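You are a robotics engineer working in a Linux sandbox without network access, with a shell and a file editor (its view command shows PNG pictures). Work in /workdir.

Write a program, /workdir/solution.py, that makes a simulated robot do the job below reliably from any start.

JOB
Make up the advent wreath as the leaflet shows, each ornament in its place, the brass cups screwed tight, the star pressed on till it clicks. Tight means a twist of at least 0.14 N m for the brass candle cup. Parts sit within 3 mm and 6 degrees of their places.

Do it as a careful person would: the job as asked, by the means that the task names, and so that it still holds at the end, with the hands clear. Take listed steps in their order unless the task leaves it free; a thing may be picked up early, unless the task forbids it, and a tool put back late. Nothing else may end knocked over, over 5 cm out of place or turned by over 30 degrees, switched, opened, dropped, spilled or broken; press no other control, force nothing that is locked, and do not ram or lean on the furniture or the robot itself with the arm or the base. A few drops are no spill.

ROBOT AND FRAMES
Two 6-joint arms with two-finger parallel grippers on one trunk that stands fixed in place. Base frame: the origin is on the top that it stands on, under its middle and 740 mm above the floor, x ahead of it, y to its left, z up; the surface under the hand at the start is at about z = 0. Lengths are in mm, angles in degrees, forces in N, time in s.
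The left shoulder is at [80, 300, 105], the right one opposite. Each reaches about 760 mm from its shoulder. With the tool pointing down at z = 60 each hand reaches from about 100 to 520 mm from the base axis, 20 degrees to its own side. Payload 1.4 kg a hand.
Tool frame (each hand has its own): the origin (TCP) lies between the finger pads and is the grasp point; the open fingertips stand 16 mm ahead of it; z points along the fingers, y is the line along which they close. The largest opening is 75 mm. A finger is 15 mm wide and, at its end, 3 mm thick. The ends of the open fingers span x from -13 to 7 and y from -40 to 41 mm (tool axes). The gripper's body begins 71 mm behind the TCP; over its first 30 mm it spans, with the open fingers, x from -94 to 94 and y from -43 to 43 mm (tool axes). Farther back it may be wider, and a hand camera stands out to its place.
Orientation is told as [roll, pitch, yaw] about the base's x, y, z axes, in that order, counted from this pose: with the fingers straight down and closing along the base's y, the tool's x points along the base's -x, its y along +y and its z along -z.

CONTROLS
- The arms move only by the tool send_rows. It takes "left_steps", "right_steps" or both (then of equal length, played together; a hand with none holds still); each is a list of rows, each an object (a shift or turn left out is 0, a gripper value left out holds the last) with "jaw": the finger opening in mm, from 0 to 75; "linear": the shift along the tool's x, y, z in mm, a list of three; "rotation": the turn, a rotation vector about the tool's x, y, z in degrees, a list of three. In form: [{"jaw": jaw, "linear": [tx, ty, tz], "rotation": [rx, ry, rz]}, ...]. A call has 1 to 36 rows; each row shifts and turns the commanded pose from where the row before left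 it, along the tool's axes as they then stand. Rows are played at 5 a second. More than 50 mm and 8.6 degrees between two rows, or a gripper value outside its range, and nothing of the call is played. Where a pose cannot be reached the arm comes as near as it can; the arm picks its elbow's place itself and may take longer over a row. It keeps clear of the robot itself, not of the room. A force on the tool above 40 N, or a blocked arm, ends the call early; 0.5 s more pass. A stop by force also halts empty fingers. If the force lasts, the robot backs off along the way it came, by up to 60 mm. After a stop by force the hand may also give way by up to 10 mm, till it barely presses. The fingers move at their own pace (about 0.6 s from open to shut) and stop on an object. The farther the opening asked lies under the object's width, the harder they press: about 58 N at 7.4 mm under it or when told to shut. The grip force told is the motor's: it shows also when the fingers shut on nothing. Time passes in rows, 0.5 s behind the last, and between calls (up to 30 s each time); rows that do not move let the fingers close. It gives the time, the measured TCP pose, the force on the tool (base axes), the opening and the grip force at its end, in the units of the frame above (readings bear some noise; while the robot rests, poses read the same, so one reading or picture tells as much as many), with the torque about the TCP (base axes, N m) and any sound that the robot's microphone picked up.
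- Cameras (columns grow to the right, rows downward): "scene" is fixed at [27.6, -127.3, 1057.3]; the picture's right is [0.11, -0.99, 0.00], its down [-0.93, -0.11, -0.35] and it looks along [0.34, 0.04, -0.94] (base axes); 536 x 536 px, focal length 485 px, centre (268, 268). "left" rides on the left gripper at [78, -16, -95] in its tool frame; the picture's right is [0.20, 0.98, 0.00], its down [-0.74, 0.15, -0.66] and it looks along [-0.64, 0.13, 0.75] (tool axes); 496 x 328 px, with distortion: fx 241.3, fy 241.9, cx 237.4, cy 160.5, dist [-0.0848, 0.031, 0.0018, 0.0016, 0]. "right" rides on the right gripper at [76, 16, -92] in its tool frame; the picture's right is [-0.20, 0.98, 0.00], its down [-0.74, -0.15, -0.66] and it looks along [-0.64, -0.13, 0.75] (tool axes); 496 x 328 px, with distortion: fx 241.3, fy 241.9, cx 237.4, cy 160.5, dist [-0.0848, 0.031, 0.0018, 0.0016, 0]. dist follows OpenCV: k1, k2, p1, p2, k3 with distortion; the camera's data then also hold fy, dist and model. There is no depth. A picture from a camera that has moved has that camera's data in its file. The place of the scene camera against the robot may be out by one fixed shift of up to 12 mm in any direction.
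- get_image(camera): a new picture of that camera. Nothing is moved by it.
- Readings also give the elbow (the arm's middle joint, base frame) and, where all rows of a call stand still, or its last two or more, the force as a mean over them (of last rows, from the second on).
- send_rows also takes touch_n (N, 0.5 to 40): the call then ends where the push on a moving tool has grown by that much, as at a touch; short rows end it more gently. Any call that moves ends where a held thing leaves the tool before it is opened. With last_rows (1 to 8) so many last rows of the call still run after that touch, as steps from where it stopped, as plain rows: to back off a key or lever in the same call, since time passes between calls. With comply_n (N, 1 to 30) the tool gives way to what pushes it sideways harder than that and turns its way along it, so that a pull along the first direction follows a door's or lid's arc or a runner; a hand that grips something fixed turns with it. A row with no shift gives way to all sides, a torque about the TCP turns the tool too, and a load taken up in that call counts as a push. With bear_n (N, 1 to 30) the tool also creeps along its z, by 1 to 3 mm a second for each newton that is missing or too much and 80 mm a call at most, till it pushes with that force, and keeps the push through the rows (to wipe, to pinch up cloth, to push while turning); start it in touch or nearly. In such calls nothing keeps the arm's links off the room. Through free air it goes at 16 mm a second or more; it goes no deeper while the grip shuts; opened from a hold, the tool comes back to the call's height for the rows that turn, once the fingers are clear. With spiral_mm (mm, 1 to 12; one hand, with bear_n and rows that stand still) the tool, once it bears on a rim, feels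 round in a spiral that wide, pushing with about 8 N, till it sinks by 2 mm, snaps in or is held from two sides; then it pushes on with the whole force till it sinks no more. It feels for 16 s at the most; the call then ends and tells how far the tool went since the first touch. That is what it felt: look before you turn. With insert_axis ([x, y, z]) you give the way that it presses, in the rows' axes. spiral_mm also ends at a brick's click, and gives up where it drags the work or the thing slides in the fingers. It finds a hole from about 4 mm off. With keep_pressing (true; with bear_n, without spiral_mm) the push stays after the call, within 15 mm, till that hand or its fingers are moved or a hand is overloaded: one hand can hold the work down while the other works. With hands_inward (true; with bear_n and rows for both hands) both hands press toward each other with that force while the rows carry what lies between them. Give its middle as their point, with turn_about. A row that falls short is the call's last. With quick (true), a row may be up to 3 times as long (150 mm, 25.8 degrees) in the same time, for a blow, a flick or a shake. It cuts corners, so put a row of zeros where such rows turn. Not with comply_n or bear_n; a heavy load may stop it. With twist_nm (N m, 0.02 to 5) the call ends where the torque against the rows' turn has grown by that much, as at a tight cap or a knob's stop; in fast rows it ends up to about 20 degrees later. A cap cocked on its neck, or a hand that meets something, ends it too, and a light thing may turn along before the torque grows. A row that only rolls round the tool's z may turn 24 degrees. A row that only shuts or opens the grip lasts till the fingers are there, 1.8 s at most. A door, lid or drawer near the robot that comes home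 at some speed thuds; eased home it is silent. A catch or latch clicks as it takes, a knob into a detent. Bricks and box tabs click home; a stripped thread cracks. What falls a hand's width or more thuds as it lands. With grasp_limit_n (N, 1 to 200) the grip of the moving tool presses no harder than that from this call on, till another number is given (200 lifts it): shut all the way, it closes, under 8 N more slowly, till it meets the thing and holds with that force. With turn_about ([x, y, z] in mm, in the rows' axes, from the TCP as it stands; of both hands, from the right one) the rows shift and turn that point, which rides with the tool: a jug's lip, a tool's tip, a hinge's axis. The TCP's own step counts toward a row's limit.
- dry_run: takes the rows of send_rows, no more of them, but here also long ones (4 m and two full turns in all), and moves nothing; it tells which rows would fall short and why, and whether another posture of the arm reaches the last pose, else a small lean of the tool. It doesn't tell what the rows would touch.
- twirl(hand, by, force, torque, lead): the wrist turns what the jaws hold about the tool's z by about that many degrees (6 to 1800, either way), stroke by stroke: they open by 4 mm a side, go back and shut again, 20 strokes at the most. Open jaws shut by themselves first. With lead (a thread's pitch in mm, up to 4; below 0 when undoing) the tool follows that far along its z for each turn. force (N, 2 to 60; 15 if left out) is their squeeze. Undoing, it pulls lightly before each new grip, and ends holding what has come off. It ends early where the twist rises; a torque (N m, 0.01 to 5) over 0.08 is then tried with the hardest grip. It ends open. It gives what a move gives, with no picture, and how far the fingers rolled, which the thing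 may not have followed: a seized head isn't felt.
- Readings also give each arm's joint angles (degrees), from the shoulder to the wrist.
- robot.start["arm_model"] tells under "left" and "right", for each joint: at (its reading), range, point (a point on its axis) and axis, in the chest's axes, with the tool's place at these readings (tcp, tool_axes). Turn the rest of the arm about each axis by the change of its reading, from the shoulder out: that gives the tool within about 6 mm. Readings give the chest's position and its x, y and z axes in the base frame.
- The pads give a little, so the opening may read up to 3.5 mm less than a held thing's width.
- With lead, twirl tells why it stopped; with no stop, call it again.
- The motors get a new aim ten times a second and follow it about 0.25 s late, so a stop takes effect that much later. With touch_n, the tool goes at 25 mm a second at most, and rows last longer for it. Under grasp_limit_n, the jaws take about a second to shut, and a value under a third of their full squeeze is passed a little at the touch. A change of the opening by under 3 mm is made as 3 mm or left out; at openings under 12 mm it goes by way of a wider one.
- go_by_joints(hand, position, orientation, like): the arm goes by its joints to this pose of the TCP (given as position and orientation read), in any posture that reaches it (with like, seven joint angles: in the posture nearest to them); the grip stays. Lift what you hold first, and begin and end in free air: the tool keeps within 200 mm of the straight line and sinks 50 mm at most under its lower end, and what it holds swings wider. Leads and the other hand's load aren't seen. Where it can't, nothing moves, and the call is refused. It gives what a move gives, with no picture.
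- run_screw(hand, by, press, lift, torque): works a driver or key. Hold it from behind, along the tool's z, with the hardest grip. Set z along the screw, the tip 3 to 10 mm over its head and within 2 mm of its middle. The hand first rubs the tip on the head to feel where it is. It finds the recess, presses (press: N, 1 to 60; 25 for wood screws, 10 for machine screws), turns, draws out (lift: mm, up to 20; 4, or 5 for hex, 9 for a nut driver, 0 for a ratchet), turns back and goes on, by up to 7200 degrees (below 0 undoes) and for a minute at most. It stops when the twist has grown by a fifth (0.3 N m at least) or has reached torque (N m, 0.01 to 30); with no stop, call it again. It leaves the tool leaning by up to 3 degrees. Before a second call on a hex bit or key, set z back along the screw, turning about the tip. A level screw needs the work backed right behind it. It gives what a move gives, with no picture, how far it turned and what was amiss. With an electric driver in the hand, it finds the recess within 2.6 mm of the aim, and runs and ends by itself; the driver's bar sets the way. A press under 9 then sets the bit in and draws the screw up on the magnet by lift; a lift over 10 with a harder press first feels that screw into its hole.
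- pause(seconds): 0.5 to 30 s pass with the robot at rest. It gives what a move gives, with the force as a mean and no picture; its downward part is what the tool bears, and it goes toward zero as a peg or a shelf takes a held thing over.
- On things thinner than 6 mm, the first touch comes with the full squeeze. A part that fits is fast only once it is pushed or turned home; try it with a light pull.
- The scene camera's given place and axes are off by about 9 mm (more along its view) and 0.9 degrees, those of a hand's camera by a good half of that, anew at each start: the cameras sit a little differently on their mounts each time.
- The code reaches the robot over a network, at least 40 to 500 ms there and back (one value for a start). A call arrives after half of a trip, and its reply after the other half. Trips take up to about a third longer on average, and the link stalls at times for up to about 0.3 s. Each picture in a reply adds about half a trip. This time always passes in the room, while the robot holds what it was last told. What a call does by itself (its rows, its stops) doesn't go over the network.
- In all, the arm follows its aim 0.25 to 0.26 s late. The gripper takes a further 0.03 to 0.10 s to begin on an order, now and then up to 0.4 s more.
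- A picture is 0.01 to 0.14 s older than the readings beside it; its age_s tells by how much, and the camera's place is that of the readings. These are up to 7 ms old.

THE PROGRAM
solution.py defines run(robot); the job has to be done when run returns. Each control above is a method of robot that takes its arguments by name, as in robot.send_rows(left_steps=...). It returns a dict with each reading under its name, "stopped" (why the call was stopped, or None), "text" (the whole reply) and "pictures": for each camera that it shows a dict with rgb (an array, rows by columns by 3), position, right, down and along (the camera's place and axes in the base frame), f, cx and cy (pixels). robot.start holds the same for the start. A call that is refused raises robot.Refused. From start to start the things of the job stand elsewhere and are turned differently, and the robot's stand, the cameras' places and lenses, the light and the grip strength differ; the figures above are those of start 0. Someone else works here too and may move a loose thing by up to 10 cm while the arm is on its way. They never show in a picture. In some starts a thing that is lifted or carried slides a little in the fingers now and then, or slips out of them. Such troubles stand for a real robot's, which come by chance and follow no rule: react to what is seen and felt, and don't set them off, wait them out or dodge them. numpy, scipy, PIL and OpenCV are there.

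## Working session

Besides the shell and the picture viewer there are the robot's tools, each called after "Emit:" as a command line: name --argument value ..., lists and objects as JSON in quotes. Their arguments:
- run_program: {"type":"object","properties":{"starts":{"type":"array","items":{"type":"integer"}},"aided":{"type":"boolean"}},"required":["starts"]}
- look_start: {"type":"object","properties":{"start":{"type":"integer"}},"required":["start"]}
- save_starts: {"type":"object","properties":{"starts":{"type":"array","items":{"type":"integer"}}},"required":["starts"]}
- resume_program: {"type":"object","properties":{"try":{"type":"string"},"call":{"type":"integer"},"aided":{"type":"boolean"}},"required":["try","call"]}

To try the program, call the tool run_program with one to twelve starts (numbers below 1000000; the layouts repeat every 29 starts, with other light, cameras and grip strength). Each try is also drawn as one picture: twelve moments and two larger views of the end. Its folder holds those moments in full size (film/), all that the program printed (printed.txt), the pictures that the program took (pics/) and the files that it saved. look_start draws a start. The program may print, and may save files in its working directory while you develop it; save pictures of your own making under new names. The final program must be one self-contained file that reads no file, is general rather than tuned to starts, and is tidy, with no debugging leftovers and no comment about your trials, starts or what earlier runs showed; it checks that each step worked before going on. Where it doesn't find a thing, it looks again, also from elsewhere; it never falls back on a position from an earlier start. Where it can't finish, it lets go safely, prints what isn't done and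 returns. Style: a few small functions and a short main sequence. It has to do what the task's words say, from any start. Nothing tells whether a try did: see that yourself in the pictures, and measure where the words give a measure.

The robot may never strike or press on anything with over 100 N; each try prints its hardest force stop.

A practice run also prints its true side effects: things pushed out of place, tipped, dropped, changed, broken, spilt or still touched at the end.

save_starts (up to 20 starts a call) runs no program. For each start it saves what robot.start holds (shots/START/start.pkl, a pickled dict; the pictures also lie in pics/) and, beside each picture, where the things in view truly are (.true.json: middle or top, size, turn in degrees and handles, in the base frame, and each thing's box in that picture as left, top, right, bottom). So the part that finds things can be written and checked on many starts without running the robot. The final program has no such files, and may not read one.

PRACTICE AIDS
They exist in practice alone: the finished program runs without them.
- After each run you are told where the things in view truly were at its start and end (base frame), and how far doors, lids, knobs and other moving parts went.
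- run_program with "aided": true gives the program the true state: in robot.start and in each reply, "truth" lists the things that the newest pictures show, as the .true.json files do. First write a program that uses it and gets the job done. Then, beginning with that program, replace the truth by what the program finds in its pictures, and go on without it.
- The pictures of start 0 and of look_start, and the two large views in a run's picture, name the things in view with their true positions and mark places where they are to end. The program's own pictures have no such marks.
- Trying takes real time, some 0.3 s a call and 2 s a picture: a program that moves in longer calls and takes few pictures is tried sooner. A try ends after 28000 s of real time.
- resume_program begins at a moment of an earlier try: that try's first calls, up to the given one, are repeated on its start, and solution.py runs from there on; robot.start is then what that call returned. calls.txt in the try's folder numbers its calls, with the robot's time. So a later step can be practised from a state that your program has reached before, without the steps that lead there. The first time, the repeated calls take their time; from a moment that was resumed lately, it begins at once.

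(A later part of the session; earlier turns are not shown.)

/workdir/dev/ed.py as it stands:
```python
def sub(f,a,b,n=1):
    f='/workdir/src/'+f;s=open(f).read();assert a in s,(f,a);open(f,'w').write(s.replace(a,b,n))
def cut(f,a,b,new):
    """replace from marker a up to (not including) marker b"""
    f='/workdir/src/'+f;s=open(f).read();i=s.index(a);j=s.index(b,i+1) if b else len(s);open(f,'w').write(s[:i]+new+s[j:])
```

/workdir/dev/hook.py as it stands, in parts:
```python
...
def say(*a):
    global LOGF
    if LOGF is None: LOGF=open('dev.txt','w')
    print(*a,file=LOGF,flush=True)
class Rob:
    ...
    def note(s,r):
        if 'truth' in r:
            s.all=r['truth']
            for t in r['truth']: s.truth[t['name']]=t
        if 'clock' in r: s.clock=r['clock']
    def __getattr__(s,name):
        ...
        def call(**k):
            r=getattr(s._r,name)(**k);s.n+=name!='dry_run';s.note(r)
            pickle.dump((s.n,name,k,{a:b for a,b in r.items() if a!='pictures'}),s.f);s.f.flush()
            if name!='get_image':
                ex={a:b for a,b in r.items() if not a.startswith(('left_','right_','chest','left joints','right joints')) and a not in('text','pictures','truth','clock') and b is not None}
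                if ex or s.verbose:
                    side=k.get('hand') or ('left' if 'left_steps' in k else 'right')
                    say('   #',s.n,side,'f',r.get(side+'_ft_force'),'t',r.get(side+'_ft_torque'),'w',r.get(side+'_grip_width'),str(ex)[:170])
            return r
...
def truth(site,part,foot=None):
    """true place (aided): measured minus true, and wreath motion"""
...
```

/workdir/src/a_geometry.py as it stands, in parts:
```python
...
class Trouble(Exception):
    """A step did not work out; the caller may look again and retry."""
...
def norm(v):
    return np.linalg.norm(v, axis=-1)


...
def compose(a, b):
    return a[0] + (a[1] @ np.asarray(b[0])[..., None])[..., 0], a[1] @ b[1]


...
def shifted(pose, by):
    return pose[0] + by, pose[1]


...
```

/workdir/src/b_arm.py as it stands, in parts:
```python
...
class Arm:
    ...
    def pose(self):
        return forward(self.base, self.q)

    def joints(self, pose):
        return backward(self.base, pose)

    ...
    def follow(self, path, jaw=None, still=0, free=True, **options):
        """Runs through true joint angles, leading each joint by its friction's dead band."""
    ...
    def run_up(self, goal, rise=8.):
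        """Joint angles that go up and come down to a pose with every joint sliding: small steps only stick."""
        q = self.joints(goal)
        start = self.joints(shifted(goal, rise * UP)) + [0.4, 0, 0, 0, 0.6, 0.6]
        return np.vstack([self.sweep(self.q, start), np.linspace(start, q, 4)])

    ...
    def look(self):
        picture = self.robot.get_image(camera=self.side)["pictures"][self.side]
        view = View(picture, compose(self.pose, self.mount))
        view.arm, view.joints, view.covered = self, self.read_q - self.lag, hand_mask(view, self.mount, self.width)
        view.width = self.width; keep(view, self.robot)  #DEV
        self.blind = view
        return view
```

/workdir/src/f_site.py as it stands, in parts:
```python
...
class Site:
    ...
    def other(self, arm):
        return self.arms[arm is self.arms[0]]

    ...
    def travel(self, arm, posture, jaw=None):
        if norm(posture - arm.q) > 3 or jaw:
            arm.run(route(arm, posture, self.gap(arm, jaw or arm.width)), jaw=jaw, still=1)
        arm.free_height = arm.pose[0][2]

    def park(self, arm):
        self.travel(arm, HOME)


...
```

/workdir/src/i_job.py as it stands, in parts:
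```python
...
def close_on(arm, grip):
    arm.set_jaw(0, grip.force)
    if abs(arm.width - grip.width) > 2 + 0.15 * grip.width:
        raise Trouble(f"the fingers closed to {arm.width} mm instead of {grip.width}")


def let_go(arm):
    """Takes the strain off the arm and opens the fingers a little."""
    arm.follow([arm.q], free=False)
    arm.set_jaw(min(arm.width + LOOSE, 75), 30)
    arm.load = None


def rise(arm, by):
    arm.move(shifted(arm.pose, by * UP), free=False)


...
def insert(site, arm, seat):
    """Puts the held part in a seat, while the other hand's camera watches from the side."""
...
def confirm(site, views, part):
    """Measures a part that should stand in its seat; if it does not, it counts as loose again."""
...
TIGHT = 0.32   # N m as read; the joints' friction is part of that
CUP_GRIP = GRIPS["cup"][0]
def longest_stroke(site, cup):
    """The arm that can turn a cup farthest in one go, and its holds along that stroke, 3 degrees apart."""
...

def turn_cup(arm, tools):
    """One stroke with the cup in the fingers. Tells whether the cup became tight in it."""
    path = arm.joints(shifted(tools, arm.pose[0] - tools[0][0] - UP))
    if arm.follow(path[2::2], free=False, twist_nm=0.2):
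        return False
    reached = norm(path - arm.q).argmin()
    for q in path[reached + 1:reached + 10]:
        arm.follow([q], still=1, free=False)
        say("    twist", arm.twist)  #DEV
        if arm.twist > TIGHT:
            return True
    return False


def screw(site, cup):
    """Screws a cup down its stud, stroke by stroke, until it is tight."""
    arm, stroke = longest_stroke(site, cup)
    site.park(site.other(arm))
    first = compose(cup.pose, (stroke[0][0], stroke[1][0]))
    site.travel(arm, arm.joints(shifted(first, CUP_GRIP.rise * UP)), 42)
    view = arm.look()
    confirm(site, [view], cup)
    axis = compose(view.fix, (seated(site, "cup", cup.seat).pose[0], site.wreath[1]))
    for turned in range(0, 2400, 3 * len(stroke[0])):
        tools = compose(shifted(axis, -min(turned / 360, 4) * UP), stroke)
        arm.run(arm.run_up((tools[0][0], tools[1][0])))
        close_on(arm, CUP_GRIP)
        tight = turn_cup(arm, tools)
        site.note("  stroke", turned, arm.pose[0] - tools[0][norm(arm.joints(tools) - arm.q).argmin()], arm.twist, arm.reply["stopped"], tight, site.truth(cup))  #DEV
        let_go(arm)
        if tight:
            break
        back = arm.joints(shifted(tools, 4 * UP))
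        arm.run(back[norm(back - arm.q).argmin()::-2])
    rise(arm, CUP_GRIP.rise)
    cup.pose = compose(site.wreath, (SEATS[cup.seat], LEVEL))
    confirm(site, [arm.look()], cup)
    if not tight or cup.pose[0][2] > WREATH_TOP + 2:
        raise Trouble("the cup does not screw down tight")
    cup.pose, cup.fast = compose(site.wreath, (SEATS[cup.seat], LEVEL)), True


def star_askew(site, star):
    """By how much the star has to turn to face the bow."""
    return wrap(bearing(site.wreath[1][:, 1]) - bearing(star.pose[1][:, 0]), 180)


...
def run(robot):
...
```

```bash
cd /workdir; python - <<'E'
import sys;sys.path.insert(0,'dev')
from ed import *
cut('i_job.py','def turn_cup','def star_askew','''def turn_cup(arm, tools):
    """One stroke with the cup in the fingers. Tells whether the cup became tight in it."""
    path = arm.joints(shifted(tools, arm.pose[0] - tools[0][0] - UP))
    if arm.follow(path[2::2], free=False, twist_nm=0.2) or not arm.reply["stopped"]:
        return False
    reached = norm(path - arm.q).argmin()
    for q in path[reached + 1:reached + 10]:
        arm.follow([q], still=1, free=False)
        say("    twist", arm.twist)  #DEV
        if arm.twist > TIGHT:
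            return True
    return False


def screw(site, cup):
    """Screws a cup down its stud, stroke by stroke, until it is tight."""
    cup.pose = cup.pose[0], site.wreath[1]
    arm, stroke = longest_stroke(site, cup)
    site.park(site.other(arm))
    first = compose(cup.pose, (stroke[0][0], stroke[1][0]))
    site.travel(arm, arm.joints(shifted(first, CUP_GRIP.rise * UP)), 42)
    view = arm.look()
    confirm(site, [view], cup)
    axis = compose(view.fix, (np.r_[put(site.wreath, SEATS[cup.seat])[:2], cup.pose[0][2]], site.wreath[1]))
    to_go = cup.pose[0][2] - WREATH_TOP
    for turned in range(0, 2400, 3 * len(stroke[0])):
        tools = compose(shifted(axis, -min(turned / 360, to_go) * UP), stroke)
        arm.run(arm.run_up((tools[0][0], tools[1][0])))
        close_on(arm, CUP_GRIP)
        tight = turn_cup(arm, tools)
        site.note("  stroke", turned, arm.pose[0] - tools[0][norm(arm.joints(tools) - arm.q).argmin()], arm.twist, arm.reply[arm.side + "_ft_force"], arm.reply["stopped"], tight, site.truth(cup))  #DEV
        let_go(arm)
        if tight:
            break
        back = arm.joints(shifted(tools, 4 * UP))
        arm.run(back[norm(back - arm.q).argmin()::-2])
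    rise(arm, CUP_GRIP.rise)
    cup.pose = compose(site.wreath, (SEATS[cup.seat], LEVEL))
    confirm(site, [arm.look()], cup)
    if not tight or cup.pose[0][2] > WREATH_TOP + 2:
        raise Trouble("the cup does not screw down tight")
    cup.pose, cup.fast = compose(site.wreath, (SEATS[cup.seat], LEVEL)), True


''')
s=open('dev/hook.py').read()
s=s.replace("str(ex)[:170])","str(ex)[:110])")
open('dev/hook.py','w').write(s)
E
cat > dev/log.sh <<'E'
#!/bin/bash
# log.sh RUN [pattern to leave out]
for d in /workdir/runs/$1*; do echo "=== $(basename $d)"; grep -v -E "${2:-^\[[0-9]+\] found|^    twist}" $d/dev.txt | cut -c1-${W:-200}; done
E
chmod +x dev/log.sh
```

```text
(no output)
```

Emit:
resume_program --try "027_start6" --call 138 --aided true

```text
start 6: the program ran to its end; ended at 2174 s after 762 calls; force stops 0; side effects: wreath candle2 is still touched; picture: runs/029_start6/film.png
truly, at the start (base frame, mm): wreath base middle [281.0, -87.0, 21.0], turned -87.0 degrees; red advent candle middle [355.0, 235.0, 58.0], turned -90.0 degrees; red advent candle middle [355.0, 185.0, 58.0], turned -90.0 degrees; red advent candle middle [355.0, 135.0, 58.0], turned -90.0 degrees; red advent candle middle [355.0, 85.0, 58.0], turned -90.0 degrees; pink rose pick middle [267.0, -435.0, 33.0], turned -86.0 degrees; gold bauble pick middle [447.0, -283.0, 28.0], turned 136.0 degrees; pine cone pick middle [353.0, -501.0, 39.0], turned -42.0 degrees; blue bauble pick middle [443.0, -498.0, 28.0], turned -44.0 degrees; tall wooden fir middle [438.0, -358.0, 57.0], turned 110.0 degrees; brass candle cup middle [157.0, 147.0, 15.0], turned 62.0 degrees; brass candle cup middle [275.0, 185.0, 23.0], turned -90.0 degrees; brass candle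 cup middle [271.0, 267.0, 23.0], turned 7.0 degrees; brass candle cup middle [446.0, 105.0, 15.0], turned -74.0 degrees; tree star middle [349.0, -442.0, 26.0], turned -86.0 degrees; trimmings board middle [306.0, -406.0, 13.0], turned -86.0 degrees
truly, at the end (base frame, mm): wreath base middle [281.0, -87.0, 21.0], turned -88.0 degrees; red advent candle middle [355.0, 235.0, 58.0], turned -90.0 degrees; red advent candle middle [355.0, 185.0, 58.0], turned -90.0 degrees; red advent candle middle [243.0, -135.0, 115.0], turned -138.0 degrees; red advent candle middle [345.0, -136.0, 95.0], turned -126.0 degrees; pink rose pick middle [218.0, -89.0, 41.0], turned 78.0 degrees; gold bauble pick middle [294.0, -160.0, 44.0], turned -147.0 degrees; pine cone pick middle [364.0, -84.0, 47.0], turned 58.0 degrees; tall wooden fir middle [290.0, -86.0, 73.0], turned 138.0 degrees; brass candle cup middle [345.0, -137.0, 49.0], turned 24.0 degrees; brass candle cup middle [240.0, -141.0, 49.0], turned -88.0 degrees; brass candle cup middle [340.0, -32.0, 49.0], turned -80.0 degrees; brass candle cup middle [236.0, -37.0, 49.0], turned -23.0 degrees; tree star middle [290.0, -86.0, 140.0], turned 92.0 degrees; trimmings board middle [305.0, -405.0, 13.0], turned -86.0 degrees; candle board middle [315.0, 160.0, 13.0], turned -90.0 degrees
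```

```bash
cd /workdir; dev/log.sh 029 '^\[[0-9]+\] found' | cut -c1-190 | head -150
```

```text
=== 029_start6
[138] take cup right [ 159.05 -528.5     0.76] 0 grip 0 spare 20 lean 12
[140]   seen [-0.2  -1.15  1.2 ] 0 1.0 1.0 | err [ 4. -2.  2.] tilt 0 foot 0.0 yaw -78.0
[145]   held [-0.88  0.06 -2.37] 0.8 0.99 26.0 | err [ 4. -2.  2.] tilt 0 foot 29.0 yaw -78.0
[146] insert cup 7 right [ 30.96  12.55 100.58  56.11  -0.68  -2.3 ] watched True
[149]   obs [-1.67  0.96 13.58] tilt 2.2 held [ 0.64  0.05 -0.14] fix [ 0.49 -0.67  1.42] [-0.15 -0.22  0.49] [4, 7] like 0.97 | err [-0.  0.  1.] tilt 1 foot 51.0 yaw 25.0
[155]   obs [0.35 0.19 0.28] tilt 1.0 held [-0.19  0.24  0.42] fix [ 0.31 -0.35  0.97] [ 0.34 -0.28  0.95] [4, 7] like 0.99 | err [-0.  0.  0.] tilt 0 foot 38.0 yaw 25.0
[160]   confirm cup [0.35 0.37 0.6 ] tilt 1.5 fix [-0.08 -0.12  1.6 ] [ 0.62 -0.2   1.09] [4, 7] like 0.98 | err [0. 1. 1.] tilt 0 foot 38.0 yaw 25.0
[161] screw right 5.0 204
[163]   confirm cup [0.29 0.46 0.33] tilt 1.1 fix [-0.8   0.27  0.43] [6] like 1.00 | err [0. 1. 0.] tilt 0 foot 38.0 yaw 25.0
[166]   stroke 0 [0.48 0.01 0.12] 0.07 [4.8, 2.2, 1.7] None False | err [0. 1. 0.] tilt 0 foot 38.0 yaw -180.0
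[172]   stroke 207 [ 0.07 -0.23 -2.15] 0.07 [2.4, 1.1, 2.2] None False | err [0. 1. 1.] tilt 0 foot 37.0 yaw -25.0
[178]   stroke 414 [ 0.18 -0.51 -0.76] 0.07 [2.1, 1.0, 0.1] None False | err [0. 1. 2.] tilt 0 foot 36.0 yaw 133.0
[184]   stroke 621 [0.25 0.09 0.69] 0.07 [2.5, 0.4, 1.4] None False | err [0. 1. 2.] tilt 0 foot 36.0 yaw -72.0
[190]   stroke 828 [ 0.42 -0.42 -1.47] 0.05 [7.0, 4.2, 1.6] None False | err [0. 1. 3.] tilt 0 foot 35.0 yaw 83.0
[196]   stroke 1035 [ 0.29 -0.63 -0.93] 0.07 [4.2, 1.6, 1.7] None False | err [0. 1. 3.] tilt 0 foot 35.0 yaw -118.0
   # 202 right f [1.3, 0.0, -0.2] t [-0.08, 0.23, -0.07] w 25.3 {'stopped': 'stopped in row 34 (right hand): the torque grew by the amount asked; the commanded pose is now th
    twist 0.24
[203]   stroke 1242 [ 0.56 -0.77 -2.11] 0.24 [3.5, 0.2, 2.1] None False | err [0. 1. 4.] tilt 0 foot 34.0 yaw 37.0
   # 209 right f [2.0, 1.9, 1.3] t [-0.02, -0.06, -0.12] w 26.2 {'stopped': 'stopped in row 3 (right hand): the torque grew by the amount asked; the commanded pose is now the
    twist 0.26
    twist 0.36
[211]   stroke 1449 [ 0.26  0.96 -1.01] 0.36 [-3.5, -2.0, -0.7] None True | err [0. 1. 4.] tilt 0 foot 34.0 yaw 24.0
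[215]   confirm cup [ 0.41 -0.24 -1.6 ] tilt 0.2 fix [-0.53  0.04 -0.07] [5] like 0.99 | err [0. 1. 2.] tilt 0 foot 34.0 yaw 24.0
[215] TROUBLE ('cup', 7) the cup does not screw down tight
checkpoint 253 clock 640.4 cpu 23
[253] screw right 5.0 204
[255]   confirm cup [ 0.11  0.48 -3.27] tilt 2.8 fix [-0.72  0.22  0.21] [5] like 1.00 | err [0. 1. 1.] tilt 0 foot 34.0 yaw 24.0
   # 258 right f [1.7, 1.8, 1.1] t [-0.01, -0.09, 0.03] w 25.3 {'stopped': 'stopped in row 2 (right hand): the torque grew by the amount asked; the commanded pose is now the
    twist 0.44
[259]   stroke 0 [ 0.94 -1.1  -1.09] 0.44 [2.8, 3.4, 2.7] None True | err [0. 1. 1.] tilt 0 foot 34.0 yaw 24.0
[263]   confirm cup [ 0.52  0.08 -2.75] tilt 1.1 fix [-0.89  0.03  0.26] [3] like 1.00 | err [0. 1. 1.] tilt 0 foot 34.0 yaw 24.0
checkpoint 263 clock 662.6 cpu 24
[264] take cup left [267.79 188.92   8.28] 0 grip 0 spare 19 lean 12
[266]   seen [ 0.02 -0.75  0.18] 0 0.98 1.0 | err [-4. -1.  0.] tilt 0 foot 8.0 yaw -90.0
[271]   held [-0.57  0.   -2.46] 1.2 1.0 25.7 | err [-3. -1.  1.] tilt 1 foot 36.0 yaw -90.0
[272] insert cup 5 left [-69.02  47.26  46.06  74.73   3.57  17.69] watched False
[273]   obs [-1.87 -0.83 17.06] tilt 0.1 held [-0.11  0.06 -0.05] fix [-0.35 -0.18 -0.08] [1] like 0.98 | err [ 1. -2.  1.] tilt 1 foot 54.0 yaw -94.0
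[279]   obs [ 0.31 -0.    3.37] tilt 4.6 held [-1.28  0.21  0.06] fix [-0.04 -0.14  0.48] [2] like 0.99 | err [ 0. -2.  0.] tilt 2 foot 40.0 yaw -92.0
[281]   obs [ 0.86  1.44 21.35] tilt 0.6 held [ 1.3  -0.16 -0.5 ] fix [ 0.3   0.06 -0.39] [1] like 0.97 | err [ 0. -1.  1.] tilt 2 foot 58.0 yaw -92.0
[287]   obs [ 2.14 -0.03  3.35] tilt 4.5 held [-1.02  0.21  0.39] fix [-1.38 -0.49  0.4 ] [2] like 1.00 | err [ 0. -2.  0.] tilt 1 foot 41.0 yaw -88.0
[289]   obs [ 1.75  1.06 19.18] tilt 0.5 held [ 1.43 -0.23 -0.58] fix [-1.52 -0.48  0.16] [1] like 0.97 | err [ 0. -2.  0.] tilt 2 foot 56.0 yaw -88.0
[295]   obs [ 0.51 -2.46  0.24] tilt 4.1 held [-1.13  0.07  0.65] fix [-1.77 -0.48  0.68] [2] like 0.99 | err [ 1. -2.  0.] tilt 0 foot 38.0 yaw -88.0
[299]   confirm cup [ 0.18 -0.17  1.36] tilt 0.2 fix [-0.66  0.   -0.  ] [2] like 0.99 | err [ 1. -1.  1.] tilt 0 foot 38.0 yaw -88.0
[299] screw left 20.0 138
[301]   confirm cup [ 0.05 -0.08  1.  ] tilt 1.8 fix [-0.3   0.38  0.63] [6] like 0.99 | err [-0. -1.  1.] tilt 0 foot 38.0 yaw -88.0
[304]   stroke 0 [-0.67 -0.99 -3.76] 0.1 [-4.8, 7.8, -0.3] None False | err [-0. -1.  1.] tilt 0 foot 38.0 yaw 134.0
[310]   stroke 141 [-0.53 -1.28  1.23] 0.12 [2.7, -6.3, 1.9] None False | err [-0. -1.  2.] tilt 0 foot 37.0 yaw -1.0
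[316]   stroke 282 [-0.49 -0.82 -0.97] 0.08 [-6.0, 9.1, 0.3] None False | err [-0. -1.  2.] tilt 0 foot 37.0 yaw -137.0
[322]   stroke 423 [-0.76 -1.07 -3.81] 0.11 [-1.3, 0.2, -0.4] None False | err [-0. -1.  2.] tilt 0 foot 37.0 yaw 82.0
[328]   stroke 564 [-0.16 -0.05 -4.07] 0.09 [-3.1, 5.6, -0.2] None False | err [-0. -1.  3.] tilt 0 foot 36.0 yaw -57.0
[334]   stroke 705 [-0.28 -0.28 -2.06] 0.09 [-1.6, 2.0, 0.1] None False | err [-0. -1.  3.] tilt 0 foot 36.0 yaw 163.0
[340]   stroke 846 [-0.27 -0.57 -2.08] 0.11 [-3.7, 5.9, 0.1] None False | err [-0. -1.  4.] tilt 0 foot 35.0 yaw 25.0
[346]   stroke 987 [ 0.15 -0.03 -3.77] 0.11 [-5.8, 11.0, 0.2] None False | err [-0. -1.  4.] tilt 0 foot 35.0 yaw -112.0
[352]   stroke 1128 [-0.15 -0.03 -3.79] 0.13 [-7.8, 11.7, -0.6] None False | err [-0. -1.  4.] tilt 0 foot 35.0 yaw 115.0
[358]   stroke 1269 [-0.43 -0.61 -3.93] 0.05 [-2.7, 5.1, 0.0] None False | err [-0. -1.  5.] tilt 0 foot 34.0 yaw -26.0
   # 364 left f [-1.2, 4.4, -0.6] t [-0.04, -0.09, -0.04] w 25.5 {'stopped': 'stopped in row 10 (left hand): the torque grew by the amount asked; the commanded pose is now the
    twist 0.26
    twist 0.29
    twist 0.41
[367]   stroke 1410 [ 1.02 -1.   -3.  ] 0.41 [-3.6, 1.8, 0.2] None True | err [-0. -1.  5.] tilt 0 foot 34.0 yaw -88.0
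[371]   confirm cup [ 0.06 -0.02 -3.02] tilt 0.5 fix [-0.38  0.15  0.48] [3] like 0.99 | err [ 0. -1.  1.] tilt 0 foot 34.0 yaw -88.0
checkpoint 371 clock 937.8 cpu 31
[372] take cup left [262.71 270.94   8.73] 0 grip 0 spare 20 lean 12
[374]   seen [ 0.77  1.11 -0.53] 0 1.0 1.0 | err [-4.  1.  0.] tilt 0 foot 8.0 yaw 8.0
[379]   held [ 2.01  0.2  -0.49] 1.5 1.0 25.3 | err [-4.  1.  1.] tilt 0 foot 39.0 yaw 7.0
[380] insert cup 1 left [-49.78  33.26  70.18  63.18   0.3   -3.26] watched True
[383]   obs [ 1.9  -2.05 14.26] tilt 3.1 held [-0.3  -0.16 -0.85] fix [0.19 0.17 1.01] [-0.17  0.   -0.34] [2, 4] like 0.97 | err [-2.  0.  0.] tilt 2 foot 51.0 yaw -81.0
[390]   obs [1.45 0.82 3.55] tilt 2.2 held [-0.41  0.04 -0.09] fix [-0.39  0.19  1.22] [ 0.52 -0.12  0.29] [2, 4] like 0.99 | err [-1. -0.  1.] tilt 1 foot 41.0 yaw -82.0
[393]   obs [ 0.91  1.3  18.23] tilt 1.0 held [0.24 0.03 0.16] fix [-0.33 -0.13  1.48] [ 0.73 -0.57  0.77] [2, 5] like 0.98 | err [-1.  0.  0.] tilt 1 foot 56.0 yaw -82.0
[400]   obs [ 0.55 -0.83  0.37] tilt 2.1 held [-0.55 -0.03  0.09] fix [-0.51  0.32  1.18] [ 1.28 -0.4   0.82] [2, 4] like 0.99 | err [-1.  0.  0.] tilt 0 foot 38.0 yaw -83.0
[405]   confirm cup [ 0.5  -0.24  0.59] tilt 1.3 fix [0.11 0.55 0.5 ] [ 1.49 -0.34  0.69] [2, 4] like 1.00 | err [-1.  0.  1.] tilt 0 foot 38.0 yaw -83.0
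[406] screw left 5.0 204
[408]   confirm cup [0.1  0.16 0.74] tilt 0.2 fix [-0.31  0.45  1.31] [2] like 0.99 | err [-1.  1.  1.] tilt 0 foot 38.0 yaw -83.0
[411]   stroke 0 [0.4  0.04 0.78] 0.08 [2.1, -2.4, -0.7] None False | err [-1.  1.  1.] tilt 0 foot 38.0 yaw 70.0
[417]   stroke 207 [ 0.61 -0.04  0.41] 0.08 [3.6, -6.0, 1.0] None False | err [-1.  1.  2.] tilt 0 foot 37.0 yaw -132.0
[423]   stroke 414 [-0.47 -0.42 -0.58] 0.01 [4.7, -6.6, 0.7] None False | err [-1.  1.  3.] tilt 0 foot 36.0 yaw 26.0
[429]   stroke 621 [ 0.19 -0.16  2.45] 0.09 [2.0, -3.7, 1.6] None False | err [-1.  1.  3.] tilt 0 foot 36.0 yaw 179.0
[435]   stroke 828 [ 1.01  0.22 -1.96] 0.12 [4.5, -7.7, 2.3] None False | err [-1.  1.  4.] tilt 0 foot 35.0 yaw -24.0
[441]   stroke 1035 [ 0.16 -0.49  0.1 ] 0.04 [3.7, -6.2, 1.8] None False | err [-1.  1.  4.] tilt 0 foot 35.0 yaw 134.0
[447]   stroke 1242 [ 0.3  -0.18 -0.65] 0.2 [2.9, -4.8, 0.6] None False | err [-1.  1.  5.] tilt 0 foot 34.0 yaw -70.0
   # 453 left f [0.2, -1.0, 0.7] t [-0.06, -0.07, -0.12] w 25.3 {'stopped': 'stopped in row 3 (left hand): the torque grew by the amount asked; the commanded pose is now the 
    twist 0.28
    twist 0.29
    twist 0.33
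[456]   stroke 1449 [ 0.6  -0.83  1.56] 0.33 [-2.4, 3.0, 0.3] None True | err [-1.  1.  5.] tilt 0 foot 34.0 yaw -80.0
[460]   confirm cup [-0.08 -0.07 -2.69] tilt 0.1 fix [-0.27  0.24  0.47] [2] like 0.98 | err [-1.  1.  1.] tilt 0 foot 34.0 yaw -80.0
checkpoint 460 clock 1186.8 cpu 38
[461] take cup left [439.48 110.88   0.  ] 0 grip 0 spare 10 lean 12
[463]   seen [-0.77 -1.32 -1.09] 0 0.99 1.0 | err [-4.  1. -1.] tilt 0 foot 0.0 yaw -74.0
[468]   held [-0.75  0.41 -2.1 ] 2.4 1.0 25.7 | err [-3.  1.  1.] tilt 1 foot 24.0 yaw -76.0
[469] insert cup 3 left [-63.73  24.32  83.55  62.76   0.86   2.65] watched False
[470]   obs [-2.35 -3.02 14.71] tilt 1.1 held [ 0.02  0.06 -0.64] fix [0.62 0.32 0.75] [4] like 0.99 | err [-1. -1. -0.] tilt 2 foot 52.0 yaw -23.0
[476]   obs [ 1.07 -1.6   0.51] tilt 5.3 held [-1.22  0.22 -0.2 ] fix [0.19 0.08 0.26] [3] like 1.00 | err [-1. -1.  0.] tilt 0 foot 38.0 yaw -23.0
[480]   confirm cup [-0.09  0.21  1.36] tilt 0.4 fix [0.58 0.42 0.98] [4] like 0.98 | err [-2.  0.  1.] tilt 0 foot 38.0 yaw -23.0
[480] screw left 5.0 204
[482]   confirm cup [0.24 0.26 0.58] tilt 0.5 fix [-0.57  0.59  0.85] [3] like 0.99 | err [-1. -0.  1.] tilt 0 foot 38.0 yaw -23.0
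[485]   stroke 0 [ 0.34 -0.08  0.29] 0.07 [2.3, -3.7, 1.8] None False | err [-1. -0.  1.] tilt 0 foot 38.0 yaw 130.0
[491]   stroke 207 [ 0.36 -0.35 -0.46] 0.11 [3.1, -6.5, 2.7] None False | err [-1. -0.  2.] tilt 0 foot 37.0 yaw -73.0
[497]   stroke 414 [ 1.37 -0.06  0.25] 0.09 [2.3, -3.8, 0.8] None False | err [-1. -0.  3.] tilt 0 foot 36.0 yaw 86.0
[503]   stroke 621 [-0.1  -0.33 -0.82] 0.09 [1.1, -0.5, 0.7] None False | err [-1. -0.  3.] tilt 0 foot 36.0 yaw -119.0
[509]   stroke 828 [ 1.16 -0.03 -0.27] 0.09 [1.8, -5.6, 0.8] None False | err [-1. -0.  4.] tilt 0 foot 35.0 yaw 40.0
[515]   stroke 1035 [0.57 0.07 0.27] 0.09 [0.3, -0.3, -0.8] None False | err [-1. -0.  4.] tilt 0 foot 35.0 yaw -165.0
[521]   stroke 1242 [ 0.91  0.1  -0.64] 0.19 [1.8, -2.6, 0.5] None False | err [-1. -0.  5.] tilt 0 foot 34.0 yaw -9.0
   # 527 left f [1.2, -0.6, 0.1] t [-0.15, -0.17, -0.1] w 25.3 {'stopped': 'stopped in row 4 (left hand): the torque grew by the amount asked; the commanded pose is now the 
    twist 0.19
    twist 0.25
    twist 0.3
    twist 0.32
    twist 0.56
[532]   stroke 1449 [ 1.26 -0.52 -0.09] 0.56 [-2.6, 4.3, -2.0] None True | err [-1. -0.  5.] tilt 0 foot 34.0 yaw -23.0
[536]   confirm cup [ 0.14  0.   -3.1 ] tilt 0.3 fix [-0.18  0.54  1.68] [4] like 0.99 | err [-1. -0.  1.] tilt 0 foot 34.0 yaw -23.0
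checkpoint 536 clock 1432.5 cpu 43
[537] take fir right [ 436.38 -353.37    0.2 ] 0 grip 0 spare 20 lean 12
[539]   seen [0.71 0.64 0.32] 0 0.89 0.88 | err [3. 2. 1.] tilt 0 foot 0.0 yaw 110.0
[544]   held [ 1.57 -3.89 -1.68] 3.8 0.93 22.0 | err [ 5.  1. -2.] tilt 2 foot 33.0 yaw 110.0
[545] insert fir 8 right [42.51  4.34 94.84 66.02  0.49 10.77] watched True
[548]   obs [-0.03 -1.18 31.73] tilt 2.8 held [-0.3   0.5  -3.22] fix [0.2  0.27 0.82] [-0.04  0.6  -0.  ] [2, 3] like 0.88 | err [-1. -1.  0.] tilt 3 foot 47.0 yaw 138.0
[555]   obs [-1.16 -0.03 11.74] tilt 0.6 held [ 0.68  0.25 -0.28] fix [0.37 0.1  0.76] [0.52 0.56 0.37] [2, 2] like 0.89 | err [-1. -1.  0.] tilt 0 foot 28.0 yaw 137.0
[559]   obs [-0.74 -0.27 -0.71] tilt 0.7 held [-0.07 -0.11  0.34] fix [-0.13 -0.07  0.59] [0.67 0.56 0.35] [2, 2] like 0.90 | err [-0. -0. -0.] tilt 0 foot 16.0 yaw 137.0
[564]   confirm fir [-0.97 -0.19 -0.68] tilt 0.7 fix [-0.16  0.36  0.84] [0.71 0.17 0.24] [3, 2] like 0.84 | err [-1. -0. -0.] tilt 0 foot 17.0 yaw 137.0
checkpoint 565 clock 1489.9 cpu 47
[566] take star right [ 347.92 -438.39    9.91] 0 grip 1 spare 12 lean 48
[568]   seen [-0.18 -0.2   0.21] 0 0.57 0.57 | err [ 2. -0.  2.] tilt 0 foot 8.0 yaw -86.0
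[573]   held [-6.1  -1.82 -2.13] 3.3 0.98 33.0 | err [5. 0. 2.] tilt 2 foot 36.0 yaw -85.0
[574] insert star 8 right [ 32.71 -21.38 121.15  38.14 -23.77 -19.11] watched True
[577]   obs [-0.29 -1.98 21.39] tilt 1.0 held [ 0.6   0.24 -0.92] fix [-0.58  0.56 -0.18] [-0.19 -0.13 -0.21] [0, 2] like 0.97 | err [ 0.  0. -0.] tilt 0 foot 145.0 yaw -28.0
[584]   obs [0.11 0.58 1.45] tilt 0.6 held [ 0.46  0.09 -0.5 ] fix [-0.28  0.5   0.68] [ 0.27  0.65 -0.47] [2, 2] like 0.80 | err [-0. -1. -1.] tilt 1 foot 124.0 yaw -28.0
[588]   obs [ 0.15  0.3  -0.03] tilt 0.8 held [ 0.23  0.05 -0.38] fix [-0.15 -0.48 -0.03] [ 0.31  0.82 -0.67] [2, 2] like 0.77 | err [-1. -1. -0.] tilt 1 foot 123.0 yaw -28.0
[593]   confirm star [-0.6  -1.25  1.07] tilt 0.0 fix [-0.38  0.08 -0.19] [ 0.12  0.85 -0.78] [0, 2] like 0.97 | err [-1. -1.  1.] tilt 0 foot 123.0 yaw -27.0
[594] press right 6.210027116440415 122.51459121192583 40.0
[596]   confirm star [-1.28  0.33  0.99] tilt 2.2 fix [-0.79  0.23  0.72] [0] like 0.92 | err [-1.  0.  1.] tilt 0 foot 123.0 yaw -27.0
[601]   push 6 [ 0.38 -1.03 -0.46] [0.8, 0.4, 7.6]
   # 602 right f [0.8, -2.0, 12.4] t [0.12, -0.02, 0.07] w 7.0 {'heard': 'snap'}
[602]   push 12 [ 0.4  -2.05 -1.99] [0.8, -2.0, 12.4]
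[607]   confirm star [ 0.9  -1.12  0.37] tilt 2.2 fix [-0.49  0.25 -0.09] [0] like 0.92 | err [ 0. -1.  2.] tilt 0 foot 122.0 yaw 92.0
[607]   askew 3.9638726297866356
checkpoint 607 clock 1566.9 cpu 52
[608] take blue right [ 443.47 -493.48    1.53] 0 grip 0 spare 16 lean 48
[610]   seen [ 0.53 -1.85  0.07] 0 0.9 0.9 | err [ 5. -1.  2.] tilt 0 foot 0.0 yaw -44.0
[615]   held [-13.12  -2.17  12.33] 23.2 0.81 28.6 | err [ 4. -6. -4.] tilt 1 foot 32.0 yaw -44.0
[616] insert blue 2 right [56.47 13.47 95.86 56.92 20.31 60.72] watched True
   # 617 left f [2.7, -0.7, 3.5] t [0.04, -0.02, 0.02] w 75.0 {'left hand out of reach, approached as far as the arm can': 'row 20 (row 20: the arm would meet the other arm
[617] TROUBLE ('blue', 2) the left arm did not arrive: out of reach
   # 621 left f [-1.5, 0.4, -2.4] t [0.01, 0.01, -0.06] w 75.0 {'left hand out of reach, approached as far as the arm can': 'row 8 (row 8: joint 4 at its end (1 is at the sh
checkpoint 624 clock 1615.0 cpu 55
[625] insert blue 2 right [56.43 13.57 95.55 57.74 20.72 60.66] watched True
[628]   obs [-5.75  2.35 37.65] tilt 20.7 held [ 4.19  1.22 -8.83] fix [ 0.35 -0.11  1.64] [-0.19  1.    0.29] [4, 2] like 0.51 | err [ 4. -1. -5.] tilt 22 foot 52.0 yaw 21.0
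[628] TROUBLE ('blue', 2) the blue has turned in the fingers
[635] put down blue [ 156.12 -532.84    0.  ] 0
```

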